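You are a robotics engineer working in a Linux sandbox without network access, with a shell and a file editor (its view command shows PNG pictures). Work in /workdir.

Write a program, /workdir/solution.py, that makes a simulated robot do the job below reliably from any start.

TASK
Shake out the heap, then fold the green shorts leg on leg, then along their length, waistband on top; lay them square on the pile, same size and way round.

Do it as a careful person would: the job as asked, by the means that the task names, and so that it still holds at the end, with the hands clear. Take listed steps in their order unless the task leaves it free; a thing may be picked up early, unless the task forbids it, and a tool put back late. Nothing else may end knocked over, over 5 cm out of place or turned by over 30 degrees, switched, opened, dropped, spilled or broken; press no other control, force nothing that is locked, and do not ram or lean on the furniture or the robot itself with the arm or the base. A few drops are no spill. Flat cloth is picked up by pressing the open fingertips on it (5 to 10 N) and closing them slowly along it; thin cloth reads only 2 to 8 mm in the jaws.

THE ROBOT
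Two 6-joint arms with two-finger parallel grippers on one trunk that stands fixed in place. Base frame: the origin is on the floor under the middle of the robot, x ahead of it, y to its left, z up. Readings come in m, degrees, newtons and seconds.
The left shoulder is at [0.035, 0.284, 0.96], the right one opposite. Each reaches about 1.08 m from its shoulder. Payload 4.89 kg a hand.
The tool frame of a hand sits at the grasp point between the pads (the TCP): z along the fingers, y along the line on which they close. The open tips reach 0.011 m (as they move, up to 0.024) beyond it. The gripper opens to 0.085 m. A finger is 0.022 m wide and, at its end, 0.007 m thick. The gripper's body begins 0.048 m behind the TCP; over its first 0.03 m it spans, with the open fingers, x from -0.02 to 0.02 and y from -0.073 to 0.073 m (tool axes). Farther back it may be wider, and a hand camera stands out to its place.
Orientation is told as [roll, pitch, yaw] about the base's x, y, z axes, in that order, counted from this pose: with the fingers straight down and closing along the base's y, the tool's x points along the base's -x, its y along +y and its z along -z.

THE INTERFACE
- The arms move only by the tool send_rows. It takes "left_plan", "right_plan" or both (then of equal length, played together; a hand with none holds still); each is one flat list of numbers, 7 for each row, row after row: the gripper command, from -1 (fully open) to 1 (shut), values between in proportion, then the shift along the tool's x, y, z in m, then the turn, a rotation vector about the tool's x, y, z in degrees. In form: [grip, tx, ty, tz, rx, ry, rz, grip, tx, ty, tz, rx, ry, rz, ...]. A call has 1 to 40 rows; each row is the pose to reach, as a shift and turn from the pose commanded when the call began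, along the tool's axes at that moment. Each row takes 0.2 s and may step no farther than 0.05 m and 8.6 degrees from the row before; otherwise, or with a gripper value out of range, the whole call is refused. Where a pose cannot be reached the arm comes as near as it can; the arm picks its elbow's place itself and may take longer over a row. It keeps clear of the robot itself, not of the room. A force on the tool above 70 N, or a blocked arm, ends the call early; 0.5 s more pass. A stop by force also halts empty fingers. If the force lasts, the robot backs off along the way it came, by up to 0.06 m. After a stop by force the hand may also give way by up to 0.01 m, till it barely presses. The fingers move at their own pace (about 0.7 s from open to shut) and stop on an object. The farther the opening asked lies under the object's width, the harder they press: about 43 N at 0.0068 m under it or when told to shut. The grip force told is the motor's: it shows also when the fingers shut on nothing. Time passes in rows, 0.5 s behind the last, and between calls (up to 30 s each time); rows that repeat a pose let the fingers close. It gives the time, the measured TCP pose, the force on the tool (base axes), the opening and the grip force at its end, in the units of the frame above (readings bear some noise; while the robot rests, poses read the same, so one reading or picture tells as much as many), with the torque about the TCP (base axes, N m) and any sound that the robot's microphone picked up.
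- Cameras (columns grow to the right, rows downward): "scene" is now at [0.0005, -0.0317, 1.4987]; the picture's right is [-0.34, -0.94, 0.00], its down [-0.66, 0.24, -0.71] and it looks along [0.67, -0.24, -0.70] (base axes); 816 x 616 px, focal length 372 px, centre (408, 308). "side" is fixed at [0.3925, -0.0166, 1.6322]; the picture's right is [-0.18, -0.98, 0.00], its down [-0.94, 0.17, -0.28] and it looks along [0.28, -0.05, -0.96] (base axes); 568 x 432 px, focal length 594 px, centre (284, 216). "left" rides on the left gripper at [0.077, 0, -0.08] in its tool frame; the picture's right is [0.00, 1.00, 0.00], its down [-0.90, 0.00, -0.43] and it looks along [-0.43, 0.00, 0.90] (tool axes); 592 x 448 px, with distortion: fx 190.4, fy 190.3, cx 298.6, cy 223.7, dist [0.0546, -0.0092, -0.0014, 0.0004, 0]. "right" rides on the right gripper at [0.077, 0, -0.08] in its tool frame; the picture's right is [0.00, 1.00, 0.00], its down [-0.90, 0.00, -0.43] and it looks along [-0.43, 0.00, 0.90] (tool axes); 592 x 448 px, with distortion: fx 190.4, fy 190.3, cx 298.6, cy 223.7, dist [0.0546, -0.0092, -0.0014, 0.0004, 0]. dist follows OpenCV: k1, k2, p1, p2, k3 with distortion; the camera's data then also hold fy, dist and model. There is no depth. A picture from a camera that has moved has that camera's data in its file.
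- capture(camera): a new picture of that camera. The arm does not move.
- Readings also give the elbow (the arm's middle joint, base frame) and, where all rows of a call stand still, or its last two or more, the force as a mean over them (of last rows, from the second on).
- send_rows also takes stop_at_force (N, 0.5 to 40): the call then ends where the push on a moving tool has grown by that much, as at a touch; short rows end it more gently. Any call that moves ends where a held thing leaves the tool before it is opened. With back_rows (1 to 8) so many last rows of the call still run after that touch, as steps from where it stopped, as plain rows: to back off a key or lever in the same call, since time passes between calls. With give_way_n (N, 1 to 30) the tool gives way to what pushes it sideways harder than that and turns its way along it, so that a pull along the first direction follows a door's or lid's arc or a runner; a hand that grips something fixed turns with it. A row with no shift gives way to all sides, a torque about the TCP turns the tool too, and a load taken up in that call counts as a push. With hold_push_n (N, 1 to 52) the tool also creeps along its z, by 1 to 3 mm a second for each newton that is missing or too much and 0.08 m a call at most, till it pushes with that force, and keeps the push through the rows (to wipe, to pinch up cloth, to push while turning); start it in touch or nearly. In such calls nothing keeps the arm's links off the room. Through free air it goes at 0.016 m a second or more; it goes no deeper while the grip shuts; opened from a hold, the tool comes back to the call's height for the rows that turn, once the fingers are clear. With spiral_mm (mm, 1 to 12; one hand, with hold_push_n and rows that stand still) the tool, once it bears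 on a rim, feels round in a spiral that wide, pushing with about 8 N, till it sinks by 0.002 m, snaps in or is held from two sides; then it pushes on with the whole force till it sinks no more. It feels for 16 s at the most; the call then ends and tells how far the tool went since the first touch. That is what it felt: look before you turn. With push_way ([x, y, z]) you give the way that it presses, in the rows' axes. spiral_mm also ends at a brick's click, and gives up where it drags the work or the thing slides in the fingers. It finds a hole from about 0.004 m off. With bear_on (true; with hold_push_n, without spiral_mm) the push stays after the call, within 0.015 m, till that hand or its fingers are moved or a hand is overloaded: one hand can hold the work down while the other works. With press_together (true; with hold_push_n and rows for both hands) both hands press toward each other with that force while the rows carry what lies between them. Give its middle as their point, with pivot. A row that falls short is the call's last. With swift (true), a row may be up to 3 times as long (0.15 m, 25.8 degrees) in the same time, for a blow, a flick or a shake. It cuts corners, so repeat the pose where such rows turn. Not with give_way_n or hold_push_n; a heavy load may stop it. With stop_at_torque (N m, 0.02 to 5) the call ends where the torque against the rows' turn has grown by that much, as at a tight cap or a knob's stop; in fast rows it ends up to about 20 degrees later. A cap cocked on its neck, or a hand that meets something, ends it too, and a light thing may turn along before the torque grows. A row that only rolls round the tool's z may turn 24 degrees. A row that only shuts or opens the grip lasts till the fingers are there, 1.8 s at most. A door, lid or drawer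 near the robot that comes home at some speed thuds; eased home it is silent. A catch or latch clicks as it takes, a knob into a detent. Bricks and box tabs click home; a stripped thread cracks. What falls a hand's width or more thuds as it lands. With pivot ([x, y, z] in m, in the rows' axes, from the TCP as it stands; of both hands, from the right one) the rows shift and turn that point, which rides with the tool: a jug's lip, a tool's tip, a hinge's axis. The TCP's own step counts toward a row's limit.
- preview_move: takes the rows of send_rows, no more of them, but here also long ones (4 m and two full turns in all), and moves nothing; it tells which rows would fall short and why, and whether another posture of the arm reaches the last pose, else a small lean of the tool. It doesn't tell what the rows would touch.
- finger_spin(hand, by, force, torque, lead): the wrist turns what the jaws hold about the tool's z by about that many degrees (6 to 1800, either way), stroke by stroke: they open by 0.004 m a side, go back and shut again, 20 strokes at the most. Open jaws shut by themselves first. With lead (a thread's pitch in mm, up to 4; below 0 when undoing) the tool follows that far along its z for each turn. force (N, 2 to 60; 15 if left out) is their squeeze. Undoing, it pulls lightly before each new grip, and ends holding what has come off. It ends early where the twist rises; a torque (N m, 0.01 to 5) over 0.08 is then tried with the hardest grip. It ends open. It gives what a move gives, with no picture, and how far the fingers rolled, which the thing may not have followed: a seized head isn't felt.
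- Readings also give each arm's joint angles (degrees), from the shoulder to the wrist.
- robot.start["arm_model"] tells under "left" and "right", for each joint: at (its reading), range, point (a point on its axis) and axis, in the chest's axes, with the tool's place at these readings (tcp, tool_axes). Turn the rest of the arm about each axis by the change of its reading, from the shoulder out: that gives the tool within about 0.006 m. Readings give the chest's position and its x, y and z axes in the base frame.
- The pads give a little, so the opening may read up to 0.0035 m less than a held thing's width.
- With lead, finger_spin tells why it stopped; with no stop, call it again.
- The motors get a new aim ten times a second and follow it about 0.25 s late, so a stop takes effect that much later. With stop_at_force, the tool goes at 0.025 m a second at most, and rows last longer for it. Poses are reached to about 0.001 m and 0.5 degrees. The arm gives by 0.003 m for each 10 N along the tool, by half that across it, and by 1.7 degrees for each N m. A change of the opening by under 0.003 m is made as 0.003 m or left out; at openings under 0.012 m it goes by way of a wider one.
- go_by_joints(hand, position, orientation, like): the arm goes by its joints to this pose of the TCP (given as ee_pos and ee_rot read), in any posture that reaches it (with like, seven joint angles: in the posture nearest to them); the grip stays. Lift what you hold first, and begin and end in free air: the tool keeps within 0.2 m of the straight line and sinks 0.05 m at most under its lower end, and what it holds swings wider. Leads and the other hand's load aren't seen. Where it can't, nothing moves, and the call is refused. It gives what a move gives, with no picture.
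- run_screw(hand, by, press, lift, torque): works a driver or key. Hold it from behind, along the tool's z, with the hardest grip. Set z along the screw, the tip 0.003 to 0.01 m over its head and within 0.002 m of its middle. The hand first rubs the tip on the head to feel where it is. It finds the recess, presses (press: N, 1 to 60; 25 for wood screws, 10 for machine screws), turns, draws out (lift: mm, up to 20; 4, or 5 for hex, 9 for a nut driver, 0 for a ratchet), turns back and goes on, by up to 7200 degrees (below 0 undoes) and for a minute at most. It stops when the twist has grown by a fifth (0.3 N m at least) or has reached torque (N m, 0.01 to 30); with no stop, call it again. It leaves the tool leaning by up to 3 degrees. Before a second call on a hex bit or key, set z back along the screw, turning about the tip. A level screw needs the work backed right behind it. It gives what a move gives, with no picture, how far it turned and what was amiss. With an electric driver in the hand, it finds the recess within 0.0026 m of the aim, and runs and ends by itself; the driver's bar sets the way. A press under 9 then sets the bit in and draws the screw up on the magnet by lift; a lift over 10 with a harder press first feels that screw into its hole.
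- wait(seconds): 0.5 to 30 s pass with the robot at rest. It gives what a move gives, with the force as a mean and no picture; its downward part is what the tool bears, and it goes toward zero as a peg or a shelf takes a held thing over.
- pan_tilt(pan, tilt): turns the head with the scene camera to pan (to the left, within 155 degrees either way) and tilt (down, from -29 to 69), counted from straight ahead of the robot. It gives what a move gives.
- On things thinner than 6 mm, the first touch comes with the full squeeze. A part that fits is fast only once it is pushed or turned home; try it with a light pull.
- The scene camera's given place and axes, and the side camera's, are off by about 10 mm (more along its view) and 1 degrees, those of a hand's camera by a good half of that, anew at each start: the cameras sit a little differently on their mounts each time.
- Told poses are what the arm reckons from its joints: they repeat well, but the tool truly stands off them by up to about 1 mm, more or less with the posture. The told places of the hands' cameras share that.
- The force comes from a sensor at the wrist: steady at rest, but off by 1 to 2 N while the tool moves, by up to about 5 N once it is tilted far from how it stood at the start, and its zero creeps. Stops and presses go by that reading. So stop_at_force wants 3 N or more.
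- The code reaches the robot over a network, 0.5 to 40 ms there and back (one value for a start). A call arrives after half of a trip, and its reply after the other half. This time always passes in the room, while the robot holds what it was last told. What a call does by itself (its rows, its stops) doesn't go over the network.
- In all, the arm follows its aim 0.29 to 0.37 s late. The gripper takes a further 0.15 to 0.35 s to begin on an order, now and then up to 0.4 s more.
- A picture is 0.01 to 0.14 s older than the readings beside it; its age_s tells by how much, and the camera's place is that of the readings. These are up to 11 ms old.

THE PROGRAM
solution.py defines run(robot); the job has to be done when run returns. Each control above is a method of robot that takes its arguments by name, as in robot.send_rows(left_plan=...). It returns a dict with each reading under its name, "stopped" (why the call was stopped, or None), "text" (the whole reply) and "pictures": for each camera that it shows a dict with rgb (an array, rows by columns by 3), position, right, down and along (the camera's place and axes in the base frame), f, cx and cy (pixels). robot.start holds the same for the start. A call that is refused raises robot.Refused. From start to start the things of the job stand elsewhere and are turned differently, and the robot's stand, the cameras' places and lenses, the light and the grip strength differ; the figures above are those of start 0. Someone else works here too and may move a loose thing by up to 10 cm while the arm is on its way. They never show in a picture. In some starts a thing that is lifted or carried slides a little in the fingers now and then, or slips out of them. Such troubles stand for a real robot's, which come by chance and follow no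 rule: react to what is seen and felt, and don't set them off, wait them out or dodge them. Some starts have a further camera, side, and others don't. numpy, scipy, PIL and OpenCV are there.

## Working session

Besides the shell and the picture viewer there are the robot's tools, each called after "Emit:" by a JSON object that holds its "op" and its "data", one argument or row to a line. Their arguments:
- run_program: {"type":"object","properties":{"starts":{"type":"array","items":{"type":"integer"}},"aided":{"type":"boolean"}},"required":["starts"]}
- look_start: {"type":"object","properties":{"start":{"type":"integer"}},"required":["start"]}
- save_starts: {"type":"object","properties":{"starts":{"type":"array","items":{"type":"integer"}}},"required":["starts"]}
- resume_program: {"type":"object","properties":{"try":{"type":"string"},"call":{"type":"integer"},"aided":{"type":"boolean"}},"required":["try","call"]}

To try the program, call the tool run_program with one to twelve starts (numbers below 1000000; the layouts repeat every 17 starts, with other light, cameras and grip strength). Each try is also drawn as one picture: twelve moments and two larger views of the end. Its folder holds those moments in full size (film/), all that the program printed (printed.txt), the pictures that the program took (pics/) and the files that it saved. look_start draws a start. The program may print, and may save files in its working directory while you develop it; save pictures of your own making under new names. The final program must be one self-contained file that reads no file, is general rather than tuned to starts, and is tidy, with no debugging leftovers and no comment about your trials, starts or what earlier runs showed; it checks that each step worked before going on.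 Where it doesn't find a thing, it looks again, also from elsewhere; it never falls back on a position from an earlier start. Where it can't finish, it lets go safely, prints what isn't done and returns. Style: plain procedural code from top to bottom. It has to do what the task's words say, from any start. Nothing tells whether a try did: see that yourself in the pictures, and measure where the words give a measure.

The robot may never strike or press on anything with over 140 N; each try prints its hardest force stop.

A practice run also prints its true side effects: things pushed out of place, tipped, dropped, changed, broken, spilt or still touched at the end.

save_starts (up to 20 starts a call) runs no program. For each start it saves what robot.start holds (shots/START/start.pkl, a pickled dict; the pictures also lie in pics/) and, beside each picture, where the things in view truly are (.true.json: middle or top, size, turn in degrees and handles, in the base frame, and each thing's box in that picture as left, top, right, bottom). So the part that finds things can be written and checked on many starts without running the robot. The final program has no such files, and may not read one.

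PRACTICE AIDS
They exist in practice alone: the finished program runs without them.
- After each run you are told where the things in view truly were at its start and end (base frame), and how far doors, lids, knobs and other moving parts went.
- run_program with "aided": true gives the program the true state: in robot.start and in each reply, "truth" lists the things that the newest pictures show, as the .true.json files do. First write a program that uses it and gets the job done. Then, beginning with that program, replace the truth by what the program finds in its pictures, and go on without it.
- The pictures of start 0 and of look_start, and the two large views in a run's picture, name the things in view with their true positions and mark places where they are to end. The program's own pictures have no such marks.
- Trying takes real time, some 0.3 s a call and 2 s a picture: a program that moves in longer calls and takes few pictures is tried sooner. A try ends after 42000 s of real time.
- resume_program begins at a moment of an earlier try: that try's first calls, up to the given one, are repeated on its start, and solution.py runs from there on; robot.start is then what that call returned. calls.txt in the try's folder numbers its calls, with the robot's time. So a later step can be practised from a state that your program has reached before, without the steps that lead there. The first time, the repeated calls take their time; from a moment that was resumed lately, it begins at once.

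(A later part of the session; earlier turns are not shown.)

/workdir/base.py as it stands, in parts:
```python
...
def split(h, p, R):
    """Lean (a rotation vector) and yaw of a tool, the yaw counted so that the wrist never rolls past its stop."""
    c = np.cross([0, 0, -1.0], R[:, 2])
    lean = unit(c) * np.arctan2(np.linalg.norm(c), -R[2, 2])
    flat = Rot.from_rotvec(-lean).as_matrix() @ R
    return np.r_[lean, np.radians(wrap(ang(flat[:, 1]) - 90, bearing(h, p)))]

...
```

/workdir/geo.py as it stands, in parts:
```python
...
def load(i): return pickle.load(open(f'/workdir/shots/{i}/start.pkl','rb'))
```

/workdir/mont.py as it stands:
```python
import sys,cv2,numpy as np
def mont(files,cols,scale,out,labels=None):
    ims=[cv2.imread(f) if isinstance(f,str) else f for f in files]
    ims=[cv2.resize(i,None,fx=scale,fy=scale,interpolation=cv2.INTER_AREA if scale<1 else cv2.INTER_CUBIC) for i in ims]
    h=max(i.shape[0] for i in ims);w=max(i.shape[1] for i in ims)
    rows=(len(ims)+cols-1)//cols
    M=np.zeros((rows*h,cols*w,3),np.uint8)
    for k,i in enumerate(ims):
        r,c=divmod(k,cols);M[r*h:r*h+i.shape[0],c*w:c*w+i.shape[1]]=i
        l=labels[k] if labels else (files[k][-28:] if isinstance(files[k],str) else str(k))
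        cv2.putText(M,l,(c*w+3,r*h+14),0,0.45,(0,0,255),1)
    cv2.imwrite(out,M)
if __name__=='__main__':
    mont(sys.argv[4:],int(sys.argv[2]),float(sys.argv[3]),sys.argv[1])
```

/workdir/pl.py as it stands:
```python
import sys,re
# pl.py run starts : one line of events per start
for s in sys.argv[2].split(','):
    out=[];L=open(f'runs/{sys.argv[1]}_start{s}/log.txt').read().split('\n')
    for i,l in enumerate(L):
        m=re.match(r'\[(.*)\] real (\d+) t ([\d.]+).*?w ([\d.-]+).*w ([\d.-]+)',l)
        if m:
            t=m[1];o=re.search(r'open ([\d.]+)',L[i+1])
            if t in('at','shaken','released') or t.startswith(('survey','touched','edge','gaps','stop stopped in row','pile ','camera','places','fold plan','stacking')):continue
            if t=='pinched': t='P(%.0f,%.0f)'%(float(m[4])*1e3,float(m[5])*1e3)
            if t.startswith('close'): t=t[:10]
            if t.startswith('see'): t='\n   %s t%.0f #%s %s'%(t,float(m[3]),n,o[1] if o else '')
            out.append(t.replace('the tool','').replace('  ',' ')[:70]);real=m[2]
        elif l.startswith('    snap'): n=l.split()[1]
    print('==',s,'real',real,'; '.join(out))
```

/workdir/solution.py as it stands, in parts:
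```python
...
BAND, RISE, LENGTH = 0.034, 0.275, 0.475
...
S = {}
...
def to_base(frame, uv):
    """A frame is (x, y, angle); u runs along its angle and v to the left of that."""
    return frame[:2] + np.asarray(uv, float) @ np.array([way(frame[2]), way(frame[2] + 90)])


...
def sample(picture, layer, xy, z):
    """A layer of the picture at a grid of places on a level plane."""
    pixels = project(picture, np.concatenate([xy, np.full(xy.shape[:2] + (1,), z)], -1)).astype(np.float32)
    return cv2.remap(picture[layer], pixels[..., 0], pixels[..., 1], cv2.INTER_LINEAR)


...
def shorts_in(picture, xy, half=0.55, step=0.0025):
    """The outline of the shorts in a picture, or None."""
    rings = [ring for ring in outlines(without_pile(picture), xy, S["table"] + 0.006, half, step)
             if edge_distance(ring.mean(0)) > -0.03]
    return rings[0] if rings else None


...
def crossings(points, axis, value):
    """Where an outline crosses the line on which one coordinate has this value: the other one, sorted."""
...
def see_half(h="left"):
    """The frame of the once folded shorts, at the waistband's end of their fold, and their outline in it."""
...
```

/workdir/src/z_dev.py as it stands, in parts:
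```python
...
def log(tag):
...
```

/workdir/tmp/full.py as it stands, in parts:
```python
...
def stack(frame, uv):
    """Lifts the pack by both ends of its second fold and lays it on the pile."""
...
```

View /workdir/tmp/a.png

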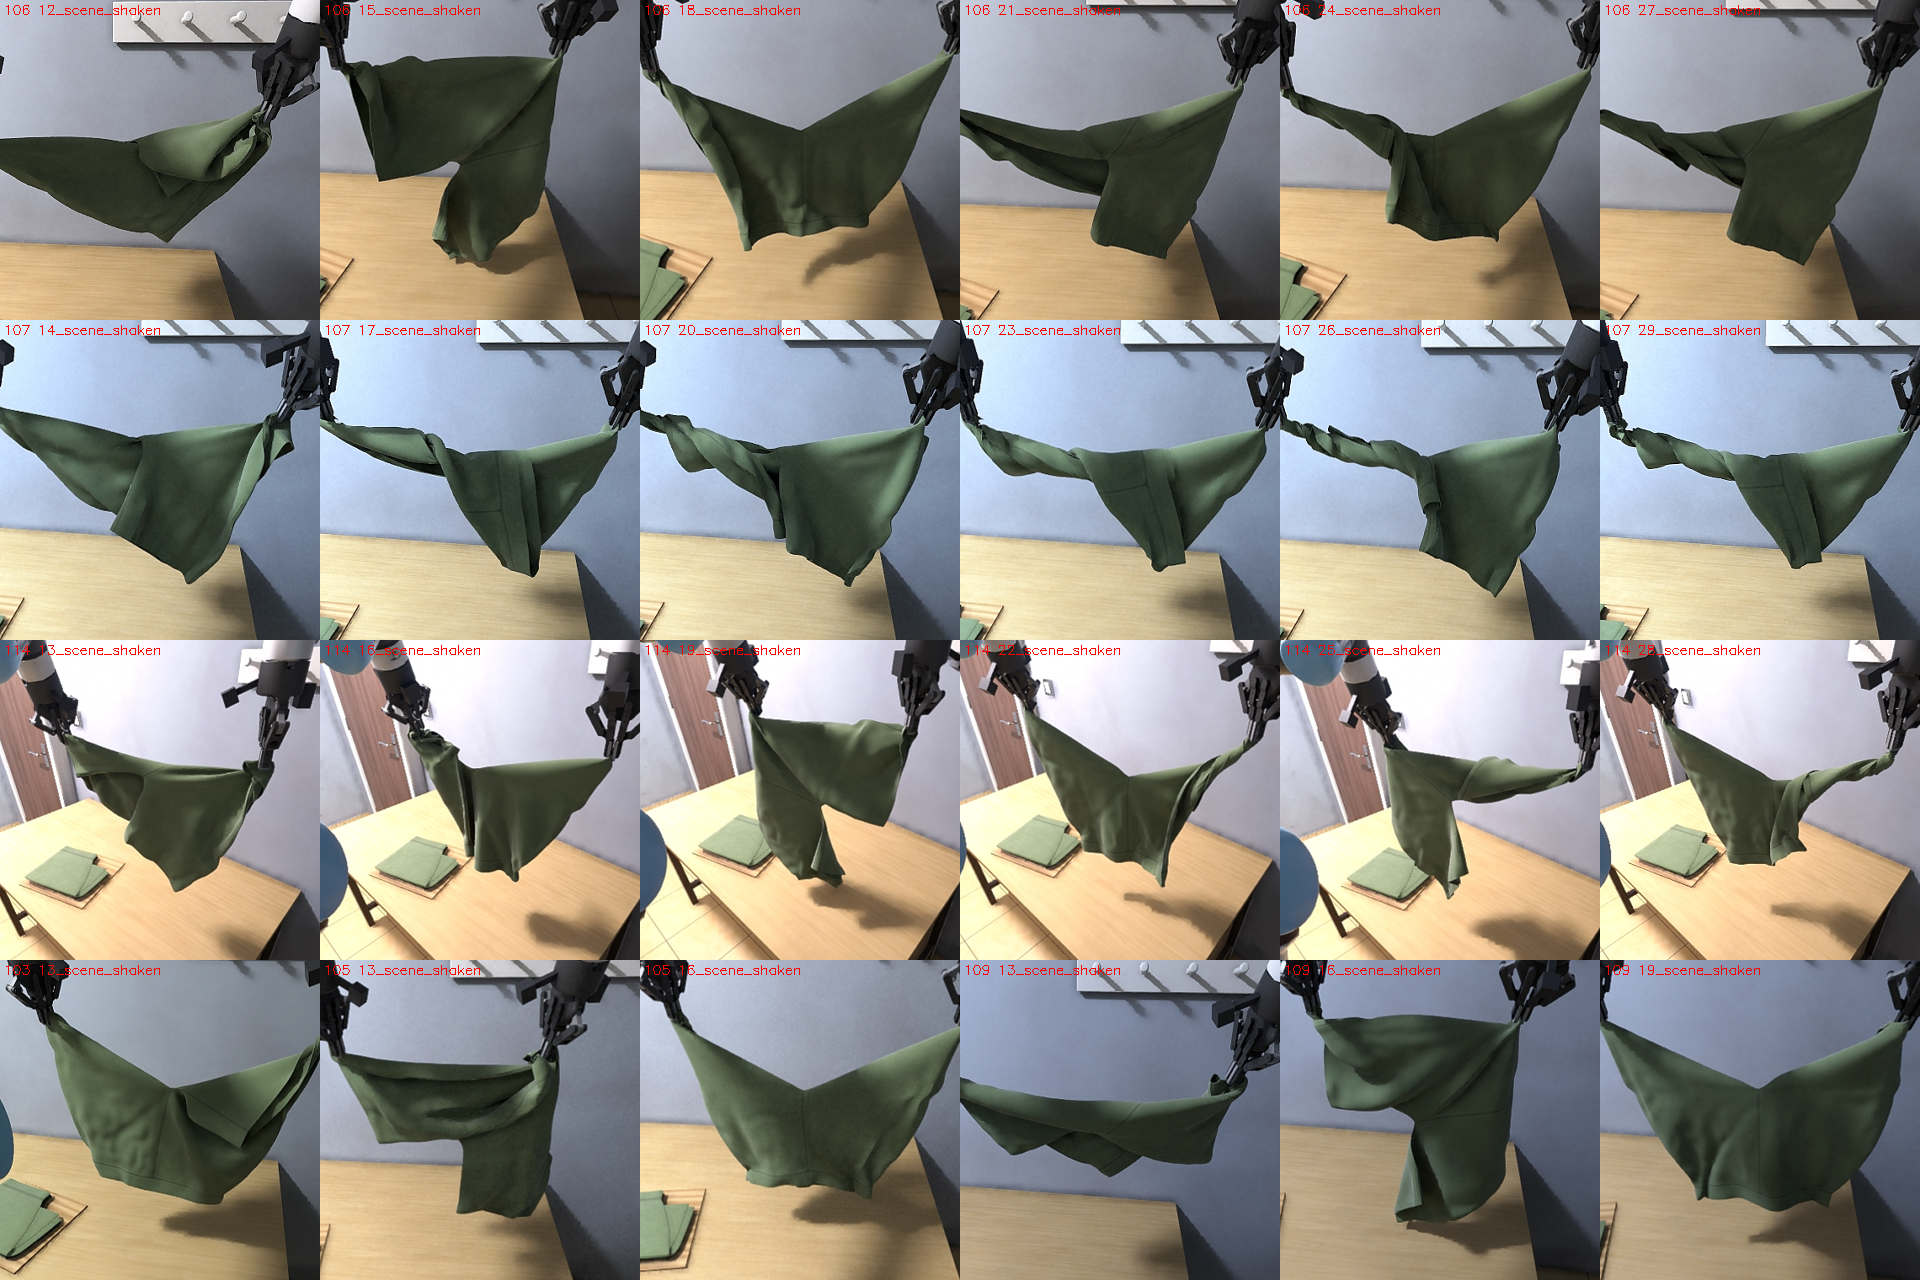

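```bash
cd /workdir && for s in 102 108 118; do echo == $s; grep -n -A1 -E "^\[(corners|at|pinched|trouble|stop|stretched)" runs/021_start$s/log.txt | grep -v "^--" | awk '/corners \[\[/&&/^[0-9]+:\[corners/{c++} c==1' | head -12 | cut -c1-330; done; sed -n 44,56p runs/021_start102/calls.txt | cut -c1-250
```

```text
== 102
78:[corners [[0.018, 0.014], [-0.0, 0.001]]] real 2852 t 111.7 | l [0.822, 0.039, 1.083, -1.18, 9.334, -3.562] f [-0.5, 0.1, -0.2] w 0.0851 | r [0.52, -0.399, 1.1, 45.1, -0.142, 0.141] f [0.0, 0.4, 0.2] w 0.0851
79-    H [[0.484, 0.344, 0.748], [0.467, -0.215, 0.742]] W [[0.889, -0.154, 0.747], [0.883, 0.178, 0.744]] neck [0.815, 0.022, 0.742] open 0.71 top 0.782 corners [[0.443, -0.233, 0.742], [0.889, -0.154, 0.747], [0.894, 0.189, 0.756], [0.472, 0.345, 0.754]]
80:[at] real 2924 t 117.5 | l [0.882, 0.17, 0.765, -42.098, -1.625, 1.334] f [-0.4, 0.2, 0.8] w 0.0437 | r [0.871, -0.128, 0.766, 37.997, -1.463, -0.889] f [0.0, 0.3, 3.0] w 0.0444
81-    H [[0.484, 0.344, 0.748], [0.467, -0.215, 0.742]] W [[0.888, -0.158, 0.741], [0.882, 0.178, 0.741]] neck [0.815, 0.021, 0.742] open 0.71 top 0.782 corners [[0.443, -0.233, 0.742], [0.888, -0.158, 0.741], [0.895, 0.194, 0.741], [0.472, 0.345, 0.754]]
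82:[pinched] real 3281 t 125.3 | l [0.881, 0.169, 0.766, -41.995, -1.761, 1.182] f [-0.5, -2.4, 6.6] w 0.0048 | r [0.871, -0.127, 0.767, 37.996, -1.367, -0.687] f [-0.7, 4.0, 6.3] w 0.0059
83-    H [[0.485, 0.342, 0.749], [0.467, -0.214, 0.741]] W [[0.879, -0.145, 0.743], [0.87, 0.179, 0.746]] neck [0.826, 0.019, 0.743] open 0.71 top 0.784 corners [[0.445, -0.23, 0.746], [0.879, -0.145, 0.743], [0.852, 0.218, 0.753], [0.473, 0.343, 0.755]]
84:[stop stopped in row 5 (right hand): the held thing left the tool; the commanded pose is now the measured one] real 3347 t 126.9 | l [0.816, 0.169, 0.923, -41.501, -0.455, -0.665] f [0.0, -0.1, -1.2] w 0.0044 | r [0.809, -0.116, 0.925, 38.101, -0.353, 0.613] f [0.4, 0.2, -0.6] w 0.0000
85-    H [[0.487, 0.342, 0.749], [0.469, -0.216, 0.742]] W [[0.895, -0.094, 0.751], [0.805, 0.179, 0.902]] neck [0.856, 0.08, 0.765] open 0.63 top 0.916 corners [[0.451, -0.232, 0.754], [0.895, -0.094, 0.751], [0.754, 0.251, 0.83], [0.475, 0.344, 0.754]]
86:[trouble the right hand has no cloth] real 3347 t 126.9 | l [0.816, 0.169, 0.923, -41.501, -0.455, -0.665] f [0.0, -0.1, -1.2] w 0.0044 | r [0.809, -0.116, 0.925, 38.101, -0.353, 0.613] f [0.4, 0.2, -0.6] w 0.0000
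87-    H [[0.487, 0.342, 0.749], [0.469, -0.216, 0.742]] W [[0.895, -0.094, 0.751], [0.805, 0.179, 0.902]] neck [0.856, 0.08, 0.765] open 0.63 top 0.916 corners [[0.451, -0.232, 0.754], [0.895, -0.094, 0.751], [0.754, 0.251, 0.83], [0.475, 0.344, 0.754]]
96:[at] real 3869 t 154.6 | l [0.556, -0.004, 0.767, -11.303, -1.628, 0.529] f [0.0, 0.4, 4.7] w 0.0503 | r [0.519, -0.401, 1.102, 44.499, 0.424, -0.004] f [0.5, 0.6, 0.3] w 0.0496
97-    H [[0.682, -0.018, 0.746], [0.86, -0.139, 0.741]] W [[0.684, 0.129, 0.742], [0.575, 0.037, 0.745]] neck [0.681, 0.033, 0.78] open 0.31 top 0.833 corners [[0.52, -0.003, 0.751], [0.89, -0.164, 0.747], [0.866, 0.079, 0.748], [0.684, 0.129, 0.742]]
== 108
78:[corners [[-0.002, 0.007], [0.001, -0.005]]] real 2598 t 108.2 | l [0.84, 0.136, 1.083, 6.43, 4.861, -1.159] f [-0.3, -0.4, -0.3] w 0.0853 | r [0.52, -0.383, 1.101, 45.1, 0.141, 0.142] f [0.4, 0.0, 0.4] w 0.0853
79-    H [[0.591, 0.376, 0.746], [0.441, -0.173, 0.741]] W [[0.902, -0.058, 0.757], [0.86, 0.315, 0.755]] neck [0.893, 0.132, 0.742] open 0.7 top 0.785 corners [[0.439, -0.186, 0.744], [0.902, -0.058, 0.757], [0.861, 0.314, 0.746], [0.541, 0.408, 0.747]]
80:[at] real 2631 t 112.8 | l [0.842, 0.297, 0.767, -33.207, -1.538, 1.485] f [0.0, 0.3, 1.2] w 0.0445 | r [0.881, -0.043, 0.766, 46.995, 2.261, 2.131] f [0.4, -0.7, 1.5] w 0.0445
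81-    H [[0.591, 0.376, 0.746], [0.441, -0.173, 0.741]] W [[0.903, -0.058, 0.742], [0.858, 0.323, 0.741]] neck [0.893, 0.132, 0.742] open 0.71 top 0.785 corners [[0.439, -0.186, 0.744], [0.903, -0.058, 0.742], [0.858, 0.323, 0.741], [0.541, 0.408, 0.747]]
82:[pinched] real 3064 t 120.3 | l [0.842, 0.294, 0.768, -33.398, -1.558, 0.907] f [-0.2, -7.1, 6.9] w 0.0052 | r [0.881, -0.04, 0.768, 47.109, 2.026, 2.622] f [-2.3, 4.8, 7.0] w 0.0065
83-    H [[0.59, 0.375, 0.745], [0.444, -0.174, 0.742]] W [[0.885, -0.039, 0.741], [0.847, 0.304, 0.741]] neck [0.894, 0.133, 0.742] open 0.7 top 0.785 corners [[0.443, -0.187, 0.744], [0.845, -0.084, 0.751], [0.872, 0.277, 0.749], [0.541, 0.407, 0.747]]
84:[stop stopped in row 1 (right hand): the held thing left the tool; the commanded pose is now the measured one] real 3276 t 125.5 | l [0.557, 0.255, 1.362, -44.8, -0.213, 0.353] f [0.3, 0.4, -2.2] w 0.0047 | r [0.524, -0.086, 1.359, 34.8, 0.228, -0.328] f [-0.1, 0.4, 0.2] w 0.0000
85-    H [[0.51, 0.425, 0.929], [0.56, 0.445, 0.746]] W [[0.686, 0.357, 1.055], [0.563, 0.264, 1.332]] neck [0.639, 0.259, 1.194] open 0.18 top 1.353 corners [[0.419, 0.356, 0.87], [0.577, 0.235, 1.338], [0.688, 0.348, 1.059], [0.566, 0.484, 0.961]]
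86:[trouble the right hand has no cloth] real 3276 t 125.5 | l [0.557, 0.255, 1.362, -44.8, -0.213, 0.353] f [0.3, 0.4, -2.2] w 0.0047 | r [0.524, -0.086, 1.359, 34.8, 0.228, -0.328] f [-0.1, 0.4, 0.2] w 0.0000
87-    H [[0.51, 0.425, 0.929], [0.56, 0.445, 0.746]] W [[0.686, 0.357, 1.055], [0.563, 0.264, 1.332]] neck [0.639, 0.259, 1.194] open 0.18 top 1.353 corners [[0.419, 0.356, 0.87], [0.577, 0.235, 1.338], [0.688, 0.348, 1.059], [0.566, 0.484, 0.961]]
96:[at] real 3689 t 149.7 | l [0.621, 0.091, 0.768, -38.698, -1.545, 1.11] f [-0.3, -1.1, 6.3] w 0.0507 | r [0.52, -0.383, 1.101, 44.7, 0.0, 0.0] f [0.2, -0.4, 0.5] w 0.0499
97-    H [[0.728, 0.078, 0.741], [0.805, 0.087, 0.741]] W [[0.815, -0.06, 0.746], [0.653, 0.08, 0.785]] neck [0.701, -0.031, 0.785] open 0.24 top 0.815 corners [[0.595, 0.116, 0.762], [0.635, -0.006, 0.776], [0.919, -0.012, 0.752], [0.931, 0.167, 0.752]]
== 118
83:[corners [[0.008, 0.003], [0.001, 0.002]]] real 3070 t 128.7 | l [0.867, 0.132, 1.078, -7.529, 14.446, -2.896] f [0.1, 0.1, -0.9] w 0.0853 | r [0.52, -0.312, 1.1, 44.701, 0.073, 0.353] f [-0.6, -0.5, 0.3] w 0.0849
84-    H [[0.552, 0.452, 0.742], [0.523, -0.091, 0.665]] W [[0.946, -0.069, 0.749], [0.985, 0.299, 0.759]] neck [0.971, 0.119, 0.742] open 0.78 top 0.784 corners [[0.524, -0.112, 0.717], [0.946, -0.069, 0.749], [0.987, 0.299, 0.75], [0.544, 0.462, 0.747]]
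85:[at] real 3102 t 134.2 | l [0.969, 0.284, 0.768, -46.893, 5.403, -5.627] f [0.3, 0.1, 0.7] w 0.0443 | r [0.926, -0.044, 0.768, 32.723, 10.831, 7.193] f [0.0, -0.3, 0.7] w 0.0437
86-    H [[0.552, 0.452, 0.742], [0.523, -0.091, 0.665]] W [[0.946, -0.07, 0.741], [0.983, 0.297, 0.748]] neck [0.971, 0.119, 0.742] open 0.78 top 0.784 corners [[0.524, -0.112, 0.717], [0.946, -0.07, 0.741], [0.986, 0.301, 0.741], [0.544, 0.462, 0.747]]
87:[pinched] real 3459 t 142.1 | l [0.969, 0.281, 0.768, -46.928, 5.241, -6.188] f [-3.7, -8.7, 8.2] w 0.0053 | r [0.927, -0.041, 0.768, 32.924, 11.309, 7.557] f [1.7, 4.6, 8.2] w 0.0053
88-    H [[0.557, 0.449, 0.742], [0.52, -0.094, 0.672]] W [[0.938, -0.051, 0.742], [0.97, 0.281, 0.749]] neck [0.98, 0.121, 0.742] open 0.78 top 0.779 corners [[0.511, -0.098, 0.679], [0.938, -0.051, 0.742], [0.943, 0.323, 0.752], [0.549, 0.459, 0.747]]
89:[stop stopped in row 10 (right hand): the held thing left the tool; the commanded pose is now the measured one] real 3580 t 145.1 | l [0.796, 0.287, 1.123, -46.101, 0.152, 0.563] f [0.1, -0.2, -1.9] w 0.0047 | r [0.766, -0.012, 1.124, 34.162, 4.119, 1.589] f [-0.4, 0.3, -0.1] w 0.0000
90-    H [[0.683, 0.488, 0.742], [0.714, -0.053, 0.75]] W [[0.925, 0.246, 0.79], [0.796, 0.289, 1.104]] neck [0.874, 0.269, 0.965] open 0.38 top 1.126 corners [[0.566, 0.075, 0.742], [0.714, -0.053, 0.75], [0.93, 0.255, 0.805], [0.689, 0.499, 0.747]]
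91:[trouble the right hand has no cloth] real 3580 t 145.1 | l [0.796, 0.287, 1.123, -46.101, 0.152, 0.563] f [0.1, -0.2, -1.9] w 0.0047 | r [0.766, -0.012, 1.124, 34.162, 4.119, 1.589] f [-0.4, 0.3, -0.1] w 0.0000
92-    H [[0.683, 0.488, 0.742], [0.714, -0.053, 0.75]] W [[0.925, 0.246, 0.79], [0.796, 0.289, 1.104]] neck [0.874, 0.269, 0.965] open 0.38 top 1.126 corners [[0.566, 0.075, 0.742], [0.714, -0.053, 0.75], [0.93, 0.255, 0.805], [0.689, 0.499, 0.747]]
101:[at] real 4081 t 169.6 | l [0.661, 0.251, 0.768, 0.795, -2.104, 0.271] f [-0.5, -0.2, 4.9] w 0.0505 | r [0.52, -0.313, 1.102, 45.401, 0.003, -0.424] f [-0.5, -0.5, 0.0] w 0.0499
102-    H [[0.749, 0.187, 0.741], [0.929, 0.204, 0.741]] W [[0.893, 0.132, 0.764], [0.714, 0.249, 0.808]] neck [0.745, 0.241, 0.803] open 0.26 top 0.826 corners [[0.661, 0.315, 0.76], [0.756, 0.123, 0.741], [0.979, 0.145, 0.742], [0.973, 0.315, 0.749]]
44 98.5 s capture
45 100.1 s send_rows
46 101.9 s send_rows
47 104.5 s send_rows
48 104.5 s capture
49 106.3 s send_rows
50 108.6 s send_rows
51 111.7 s send_rows
52 111.7 s capture
53 115.5 s send_rows
54 117.5 s send_rows
55 125.3 s send_rows
56 126.9 s send_rows
```

```bash
cd /workdir && grep -h -o -E "^\[(trouble|stop) [^]]*\]" runs/019_start*/log.txt runs/020_start*/log.txt runs/021_start*/log.txt | sed 's/row [0-9]*/row N/; s/[0-9.]* N/X N/g' | cut -c1-150 | sort | uniq -c | sort -rn | head -30; python pl.py 020 85,87,89,90,92,93,95,96,97,99,100 | grep -E "==|see spread" | cut -c1-150
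```

```text
     76 [stop stopped in rowX N (left hand): the force on the tool changed by as much as was asked; the commanded pose now lies on the row's line, as far alon
     45 [stop stopped in rowX N (right hand): the force on the tool changed by as much as was asked; the commanded pose now lies on the row's line, as far alo
      6 [trouble the shorts are not seen]
      6 [trouble the right hand has no cloth]
      5 [trouble the shorts do not lie flat]
      4 [stop stopped in rowX N (right hand): the held thing left the tool; the commanded pose is now the measured one]
      3 [trouble the waistband does not show]
      2 [trouble the left hand has no cloth]
      1 [trouble the shorts stick out over the pile]
      1 [trouble the fingers catch no cloth]
== 85 real 4673 layout 0 variant A; 
  see spread t103 #15 0.52; waist 0.97 error [0.013 0.006]; corners [[0.008, 0.001], [0.004, 0.003]]; P(6,4); stretched 0.312 2.0; smoothed; 
== 87 real 4709 layout 2 variant B; pushed [0.027 0.198]; 
  see spread t127 #15 0.76; waist 0.99 error [0.007 0.001]; corners [[0.003, 0.004], [-0.001, -0.001]]; P(4,5); stretched 0.330 1.1; smoothed; 
== 89 real 4825 layout 4 variant B; 
  see spread t101 #14 0.61; waist 0.98 error [0.008 0.012]; corners [[0.001, 0.003], [-0.002, 0.002]]; P(6,2); P(5,7); stretched 0.315 2.0; smoothed; 
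== 90 real 5498 layout 5 variant C; pushed [-0.006 0.15 ]; 
  see spread t127 #15 0.36; no waist; P(6,2); stretched 0.420 2.5; depth 0.60 low 0.092 back 0.45 height 0.30; spread; 
  see spread t158 #18 0.51; no waist; P(4,2); stretched 0.569 2.1; depth 0.42 low 0.007 back 0.42 height 0.10; spread; 
  see spread t193 #21 0.64; waist 0.99 error [0.007 0.016]; corners [[-0.001, 0.002], [0.008, -0.008]]; P(5,8); stretched 0.315 1.5; smoothed; 
== 92 real 3577 layout 7 variant A; pushed [-0.059 0.191]; 
  see spread t120 #15 0.74; waist 0.98 error [0.014 0.014]; corners [[0.004, 0.003], [-0.0, -0.001]]; P(5,3); stretched 0.315 1.7; smoothed; 
== 93 real 5161 layout 8 variant C; 
  see spread t114 #14 0.66; no waist; P(8,2); stretched 0.441 2.3; depth 0.54 low 0.078 back 0.44 height 0.23; spread; 
  see spread t146 #17 0.55; no waist; P(4,2); stretched 0.569 1.7; depth 0.45 low -0.007 back 0.44 height 0.12; spread; 
  see spread t180 #20 0.63; waist 0.97 error [0.005 0.015]; corners [[0.005, -0.0], [0.008, -0.01]]; P(5,4); stretched 0.300 1.7; smoothed; 
== 95 real 4583 layout 10 variant C; pushed [-0.019 0.098]; 
  see spread t124 #15 0.43; no waist; P(3,4); stretched 0.569 1.5; depth 0.51 low -0.065 back 0.45 height 0.18; spread; 
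  see spread t151 #18 0.62; waist 0.99 error [0.007 0.009]; corners [[0.002, 0.001], [0.008, -0.008]]; P(3,6); stretched 0.323 1.3; smoothed; 
== 96 real 6261 layout 11 variant A; 
  see spread t108 #14 0.38; no waist; P(8,7); stretched 0.522 2.0; depth 0.38 low 0.085 back 0.38 height 0.10; spread; 
  see spread t136 #17 0.39; no waist; P(3,5); stretched 0.569 2.4; depth 0.29 low 0.010 back 0.29 height 0.10; spread; 
  see spread t170 #20 0.3; no waist; P(3,9); stretched 0.239 0.5; depth 0.60 low -0.103 back 0.45 height 0.30; spread; 
  see spread t197 #23 0.35; no waist; P(3,6); stretched 0.569 1.3; depth 0.48 low -0.039 back 0.45 height 0.13; spread; 
  see spread t233 #26 0.59; waist 0.98 error [0.01 0.004]; corners [[0.002, -0.0], [-0.001, 0.005]]; P(5,4); trouble the right hand has no cloth; end 
== 97 real 6102 layout 12 variant B; 
  see spread t108 #14 0.51; no waist; P(2,4); stretched 0.571 0.5; depth 0.50 low -0.018 back 0.45 height 0.17; spread; 
  see spread t138 #17 0.58; no waist; P(5,4); stretched 0.494 2.3; depth 0.52 low 0.103 back 0.45 height 0.19; spread; 
  see spread t165 #20 0.45; no waist; P(7,4); stretched 0.569 1.4; depth 0.48 low 0.020 back 0.45 height 0.14; spread; 
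  see spread t194 #23 0.59; waist 1.00 error [0.006 0.019]; corners [[0.005, -0.004], [-0.002, -0.014]]; P(6,5); stretched 0.319 0.5; smoothed; 
== 99 real 3680 layout 14 variant A; pushed [-0.021 0.149]; 
  see spread t127 #15 0.73; waist 0.98 error [0.02 0.006]; corners [[0.004, 0.003], [0.005, 0.001]]; P(6,6); stretched 0.315 1.9; smoothed; 
== 100 real 6618 layout 15 variant B; pushed [-0.084 0.182]; 
  see spread t119 #15 0.58; waist 0.99 error [0.003 0.005]; corners [[-0.003, 0.0], [-0.004, 0.005]]; P(7,4); stretched 0.317 -0.7; trouble the left h
  see spread t241 #25 0.61; waist 0.94 error [0.021 0.009]; corners [[-0.005, -0.002], [-0.001, 0.002]]; P(8,8); stretched 0.306 1.9; smoothed; 
```

```bash
cd /workdir && cat > e11.py <<'EOF'
import re,glob,numpy as np
np.set_printoptions(precision=3,suppress=True,linewidth=200)
for d in sorted(glob.glob('runs/01[789]_start*')+glob.glob('runs/02[0-9]_start*')):
    try: L=open(d+'/log.txt').read().split('\n')
    except: continue
    st=None
    for i,l in enumerate(L):
        if l.startswith('[waist'): st='w';P=None
        if st is None: continue
        m=re.search(r't ([\d.]+) \| l (\[.*?\]) f (\[.*?\]) w (\S+) \| r (\[.*?\]) f (\[.*?\]) w (\S+)',l)
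        if l.startswith('[at'): A=(m,L[i+1])
        if l.startswith('[pinched'): P=(m,L[i+1])
        if l.startswith(('[trouble','[smoothed')) and P:
            m,t=P;pl,fl,pr,fr=(np.array(eval(m[k]))[:3] for k in (2,3,5,6));e=(pl-pr)/np.linalg.norm(pl-pr);n=np.array([e[1],-e[0],0])
            W=np.array(eval(re.search(r'W (.*) neck',A[1])[1]));W=W[np.argsort(-W@e)]
            W2=np.array(eval(re.search(r'W (.*) neck',t)[1]));W2=W2[np.argsort(-W2@e)]
            rel=lambda w,p,s:'%4d %4d'%(1000*(w-p)@n,1000*s*(w-p)@e)
            fl_=next((x[10:15] for x in L[i:i+12] if x.startswith('[see flat')),'')
            print(d[5:].ljust(13),'span %.3f'%np.linalg.norm(pl-pr),'pull %5.1f %5.1f'%(-fl@e,fr@e),'fz %4.1f %4.1f'%(fl[2],fr[2]),'w',m[4],m[7],'| before',rel(W[0],pl,1),rel(W[1],pr,-1),'| after',rel(W2[0],pl,1),rel(W2[1],pr,-1),'|',l[1:24] if 'trouble' in l else fl_);st=None
EOF
python e11.py
```

```text
017_start36   span 0.310 pull   3.0   5.2 fz  6.7  6.5 w 0.0059 0.0053 | before   21   18   17   29 | after   10    2    7    9 | 0.193
017_start39   span 0.296 pull  -0.1   1.4 fz  6.4  7.2 w 0.0044 0.0053 | before    4   28   19   30 | after   -3   14    4   15 | 0.200
017_start42   span 0.315 pull   5.1   4.8 fz  6.0  7.1 w 0.0067 0.0032 | before   23   33   19   30 | after    7   16    9   12 | 0.210
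017_start48   span 0.327 pull   0.6   0.5 fz  6.7 10.8 w 0.0065 0.0053 | before   18   16   34   22 | after    7    1   18   13 | trouble the right hand 
017_start49   span 0.323 pull   5.0   3.1 fz  7.7  8.4 w 0.0068 0.0044 | before   19   10   25   24 | after    9   -4   11    6 | 0.217
018_start52   span 0.322 pull   3.6   2.3 fz  5.9  7.8 w 0.0074 0.0066 | before   15   27   14   16 | after    1    8    7    0 | trouble the left hand h
018_start53   span 0.326 pull   7.0   2.8 fz  5.8  7.9 w 0.0044 0.0037 | before   13   17   16   27 | after    1    0    5    7 | trouble the right hand 
018_start57   span 0.323 pull   4.8   4.6 fz  6.3  7.2 w 0.0072 0.0027 | before   17   31   19   28 | after    6   14    7   11 | trouble the left hand h
018_start58   span 0.311 pull   2.1   2.1 fz  6.9  7.4 w 0.0039 0.0060 | before   12   17    9   24 | after    0    2   -7    6 | 0.194
019_start68   span 0.315 pull   3.6   6.0 fz  7.3  6.9 w 0.0067 0.0057 | before   15   33   21   30 | after    4   17   12   12 | trouble the left hand h
019_start68   span 0.278 pull   1.8   1.6 fz  7.1  7.0 w 0.0063 0.0067 | before   21   30   21   33 | after    9   14   14   18 | 0.203
019_start69   span 0.335 pull   6.8   5.4 fz  7.1  7.7 w 0.0037 0.0059 | before   16   14   18   22 | after    4   -3    3    1 | 0.226
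019_start70   span 0.324 pull   5.1   2.1 fz  7.5  7.1 w 0.0060 0.0021 | before   10   25   15   27 | after   -4    6    6    9 | trouble the right hand 
019_start71   span 0.321 pull   4.5   4.6 fz  6.9  7.0 w 0.0045 0.0045 | before   11   17   19   28 | after    0    1   11   10 | 0.219
019_start72   span 0.325 pull   9.1   7.3 fz  7.3  7.5 w 0.0043 0.0032 | before   16   14   21   26 | after    5   -2    4    1 | 0.224
019_start74   span 0.306 pull   5.7   5.5 fz  6.8  7.0 w 0.0035 0.0065 | before   18   31   15   21 | after    4   14    1    3 | 0.198
019_start77   span 0.310 pull   2.8   3.8 fz  6.2  7.4 w 0.0048 0.0048 | before   16   31   14   11 | after    9   12    1    0 | 0.218
019_start78   span 0.278 pull   1.1   1.2 fz  6.2  6.5 w 0.0040 0.0045 | before   18   22   13    3 | after    1    2    6   -5 | 0.215
019_start80   span 0.317 pull   3.6   2.3 fz  7.0  7.9 w 0.0064 0.0060 | before   12   32   17   31 | after    2   14    8   15 | 0.218
019_start81   span 0.308 pull   2.9   3.3 fz  6.8  6.9 w 0.0056 0.0043 | before   18   30   15   26 | after   10   14    2   10 | 0.211
019_start82   span 0.281 pull   2.0   3.0 fz  7.3  6.8 w 0.0036 0.0060 | before    8    0   12   30 | after    6   -3    1   15 | 0.201
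020_start100  span 0.324 pull   5.2   5.2 fz  6.7  9.3 w 0.0071 0.0041 | before   17   31   26   28 | after    6   15   13   14 | trouble the left hand h
020_start100  span 0.304 pull   5.0   4.8 fz  6.8  6.0 w 0.0075 0.0085 | before   23   30   20   31 | after   11   14    6   14 | 0.208
020_start85   span 0.318 pull   8.5   9.0 fz  6.8  6.7 w 0.0064 0.0037 | before   12   17   15   33 | after   -5    4    6   14 | 0.212
020_start87   span 0.325 pull   3.7   3.7 fz  7.9  7.3 w 0.0040 0.0052 | before   13   31   20   28 | after    3   13    9   11 | 0.197
020_start89   span 0.316 pull   7.0   8.2 fz  5.8  7.0 w 0.0048 0.0068 | before    1   15   19   18 | after    1   13    3   -1 | 0.216
020_start90   span 0.311 pull   6.8   5.2 fz  7.2  7.2 w 0.0048 0.0081 | before   20   23    9   17 | after    8    5    0    0 | 0.213
020_start92   span 0.318 pull   7.9   6.0 fz  7.1  6.6 w 0.0048 0.0027 | before   12   32   18   27 | after    0   13    5    6 | 0.217
020_start93   span 0.302 pull   6.7   8.3 fz  7.2  5.3 w 0.0048 0.0040 | before   14   29   10   17 | after    0    9    0    0 | 0.204
020_start95   span 0.325 pull   5.6   6.7 fz  5.7  7.0 w 0.0029 0.0065 | before   17   28   14   14 | after    6   10    4    1 | 0.207
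020_start96   span 0.316 pull   2.5   1.2 fz  6.5  7.1 w 0.0048 0.0044 | before   15   33   14   34 | after    7   16    4   18 | trouble the right hand 
020_start97   span 0.316 pull   2.8   4.0 fz  6.4  6.4 w 0.0060 0.0047 | before    9   28    9   10 | after   -3    8    4    0 | 0.229
020_start99   span 0.323 pull   7.6   9.5 fz  7.0  7.8 w 0.0056 0.0056 | before   15   28   16   29 | after    5    8    1    5 | 0.218
021_start102  span 0.296 pull   2.4   4.0 fz  6.6  6.3 w 0.0048 0.0059 | before    0    9   18   30 | after  -11    9    8   17 | trouble the right hand 
021_start102  span 0.296 pull   7.3   4.8 fz  7.0  6.0 w 0.0067 0.0041 | before    4   15   22   28 | after   -4    5   11   11 | 0.213
021_start103  span 0.326 pull   7.9   7.3 fz  6.9  9.1 w 0.0047 0.0059 | before   16   16   25   22 | after    6   -1    9   -1 | 0.227
021_start105  span 0.312 pull   2.5   4.0 fz  7.0  8.1 w 0.0037 0.0048 | before   20   21    8   30 | after   12   10   -2   15 | 0.225
021_start108  span 0.336 pull   7.0   5.0 fz  6.9  7.0 w 0.0052 0.0065 | before   19   26   19   20 | after    6    9    4    0 | trouble the right hand 
021_start108  span 0.295 pull   6.4   4.2 fz  7.2  6.2 w 0.0073 0.0047 | before  -18   14   14   27 | after  -24   12    2    9 | 0.219
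021_start109  span 0.309 pull   5.2   3.8 fz  6.8  6.9 w 0.0064 0.0052 | before   11   34   20   35 | after    4   16   13   13 | 0.192
021_start110  span 0.323 pull   4.9   6.9 fz  6.7  7.2 w 0.0052 0.0043 | before   15   14   16   21 | after    4   -1    2    2 | 0.229
021_start111  span 0.322 pull   4.0   1.6 fz  6.2  8.0 w 0.0034 0.0042 | before   16   33   32   23 | after    6   17   18    8 | 0.209
021_start115  span 0.289 pull   1.5   1.5 fz  7.3  6.7 w 0.0064 0.0061 | before    3    8   16   24 | after   -2    2    4    7 | 0.213
021_start118  span 0.325 pull   9.1   4.8 fz  8.2  8.2 w 0.0053 0.0053 | before   11   17   22   26 | after    0    0   12    8 | trouble the right hand 
021_start118  span 0.303 pull   6.8   4.5 fz  7.5  7.6 w 0.0065 0.0047 | before   -2    8   21   29 | after  -14    8    8   11 | 0.175
```

```bash
cd /workdir && python tv.py 5 380 021 115:14,15,17,18 118:25,26,28,29 102:25,27,28 108:25,27 109:24,25 && python sk.py 021 115,118 | cut -c1-130
```

```text
== 115
see flat   HL -481  277 21 | HR -471 -251  2 | WL  -18  166  8 | WR   -8 -163  2 | N  -10   18  1 0.89 0.771 [0.3, 0.0, -0.1] [-0.
stroked    HL -463  336 17 | HR -498 -196  1 | WL  -33  171  8 | WR  -69 -127  2 | N  -47   32  2 0.8 0.818 [-0.2, -1.8, -1.4] [-0
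stroked    HL -463  338 15 | HR -514 -161  1 | WL  -33  183  8 | WR  -71 -125  2 | N  -46   36  2 0.8 0.772 [-0.6, -0.5, -1.2] [-0
see flat   HL -463  338 15 | HR -514 -161  1 | WL  -33  183  8 | WR  -71 -125  2 | N  -46   36  2 0.8 0.772 [-0.1, -0.4, -0.2] [-0
== 118
see flat   HL -483  107 16 | HR -462 -245 -49 | WL  -32  169  1 | WR  -18 -143  1 | N  -13   27  2 0.75 0.775 [0.0, -0.2, -0.9] [-
stroked    HL -486  127 15 | HR -461 -245 -49 | WL  -32  169  1 | WR  -18 -143  1 | N  -13   27  2 0.75 0.775 [0.6, 0.1, -1.0] [-0
stroked    HL -485  127 15 | HR -461 -245 -49 | WL  -32  169  1 | WR  -18 -143  1 | N  -13   27  2 0.76 0.775 [0.7, 0.4, -0.9] [-0
see flat   HL -485  127 15 | HR -461 -245 -49 | WL  -32  169  1 | WR  -18 -143  1 | N  -13   27  2 0.76 0.775 [0.1, -0.4, -0.9] [-
```

View /workdir/tmp/a.png

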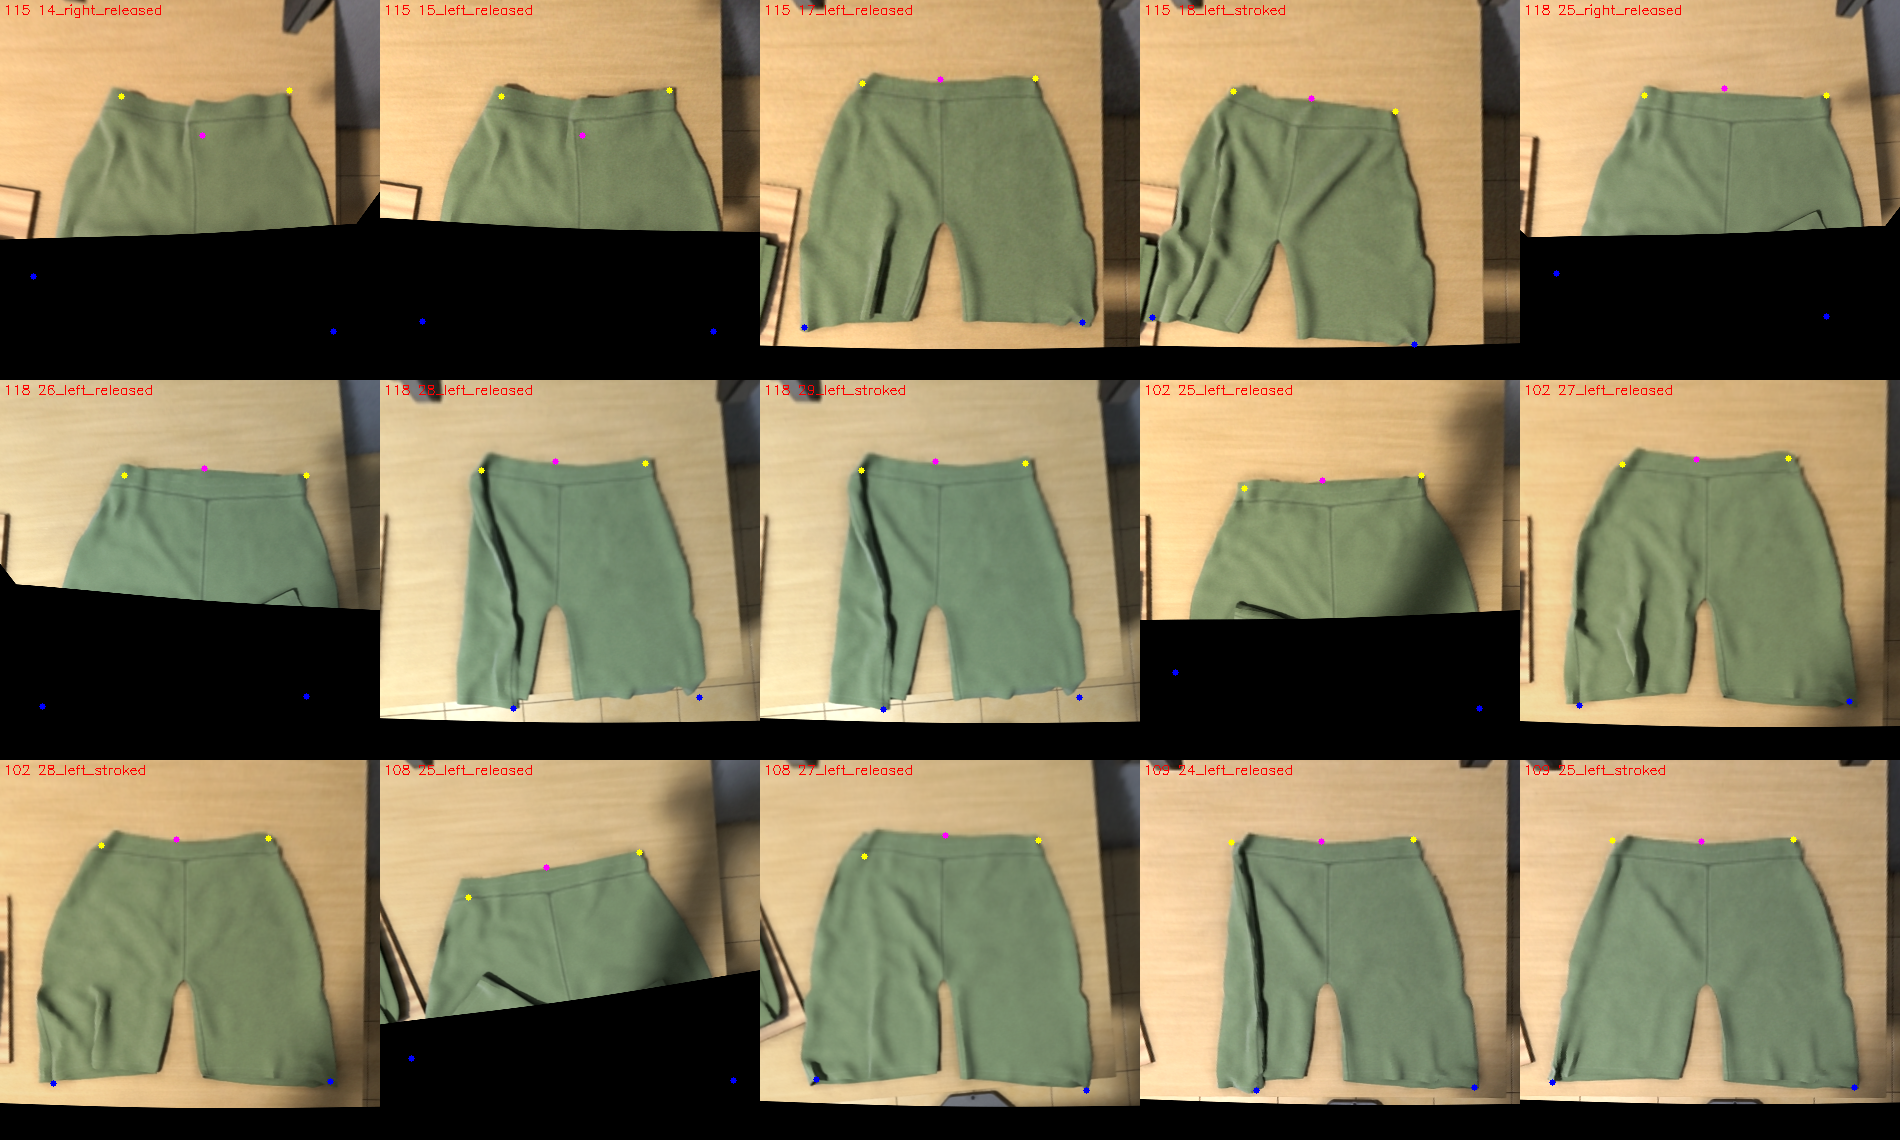

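```bash
cd /workdir && cat > e12.py <<'EOF'
import sys,glob,pickle,re,cv2,numpy as np
import solution as so
from solution import *
from mont import mont
np.set_printoptions(precision=2,suppress=True,linewidth=200)
so.log=lambda *a:0
def half(f):
    p=pickle.load(open(f,'rb'));S.update(p['S']);S['wood']=dict(p['S']['wood'])
    xy=to_base(S['flat'],[-LENGTH/2,-.13]);ring=shorts_in(p,xy)
    so.see_shorts=lambda *a:ring
    return (p,*so.see_half()[:2])
def ridges(p,frame,uv):
    us=np.arange(-0.02,-0.43,-0.01);vs=np.arange(-0.02,-0.32,-0.002)
    xy=to_base(frame,np.stack(np.meshgrid(us,vs,indexing='ij'),-1))
    L=cv2.GaussianBlur(sample(p,'light',xy,S['table']+.01),(0,0),1.0,sigmaY=0.6)
    k=6
    dip=np.zeros_like(L);dip[:,k:-k]=np.abs(L[:,2*k:]+L[:,:-2*k]-2*L[:,k:-k])/2
    edge=np.array([crossings(uv,0,u)[0] for u in us])
    inside=(vs>edge[:,None]+0.05)&(vs<edge[:,None]+0.135)&(vs<-0.05)
    return us,dip*inside,L
if __name__=='__main__':
    ims=[];lab=[]
    for a in sys.argv[1:]:
        run,s,ns=a.split(':')
        for n in ns.split(','):
            f=glob.glob(f'runs/{run}_start{s}/snap_{int(n):02d}_*.pkl')[0]
            p,frame,uv=half(f);us,d,L=ridges(p,frame,uv);r=d.max(1)
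            z=[np.median(r[(us<a)&(us>b)]) for a,b in((-.32,-.43),(-.13,-.28),(-.01,-.1))]
            print(s,n,np.array(z)*100)
            im=np.hstack([np.clip((L-np.median(L))*200+128,0,255),np.clip(d*1500,0,255)]).astype(np.uint8)
            ims.append(cv2.cvtColor(cv2.resize(im,(300,200)),cv2.COLOR_GRAY2BGR));lab.append('%s %s %s'%(s,n,(np.array(z)*100).round().astype(int)))
    mont(ims,4,1,'tmp/a.png',lab)
EOF
python e12.py 021:102:30,31,32,33 021:103:20,21,22,23 021:105:23,24,25,26 021:108:29,30,31,32 021:109:27,28,29,30 021:110:22,23,24,25 021:111:20,21,22,23 020:85:20,24 020:92:20 020:99:20 > /dev/null
```

```text
Traceback (most recent call last):
  File "/workdir/e12.py", line 27, in <module>
    p,frame,uv=half(f);us,d,L=ridges(p,frame,uv);r=d.max(1)
               ~~~~^^^
  File "/workdir/e12.py", line 9, in half
    xy=to_base(S['flat'],[-LENGTH/2,-.13]);ring=shorts_in(p,xy)
                                                ~~~~~~~~~^^^^^^
  File "/workdir/solution.py", line 840, in shorts_in
    rings = [ring for ring in outlines(without_pile(picture), xy, S["table"] + 0.006, half, step)
                                       ~~~~~~~~~~~~^^^^^^^^^
  File "/workdir/solution.py", line 352, in without_pile
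    green = picture["green"].copy()
            ~~~~~~~^^^^^^^^^
KeyError: 'green'
```

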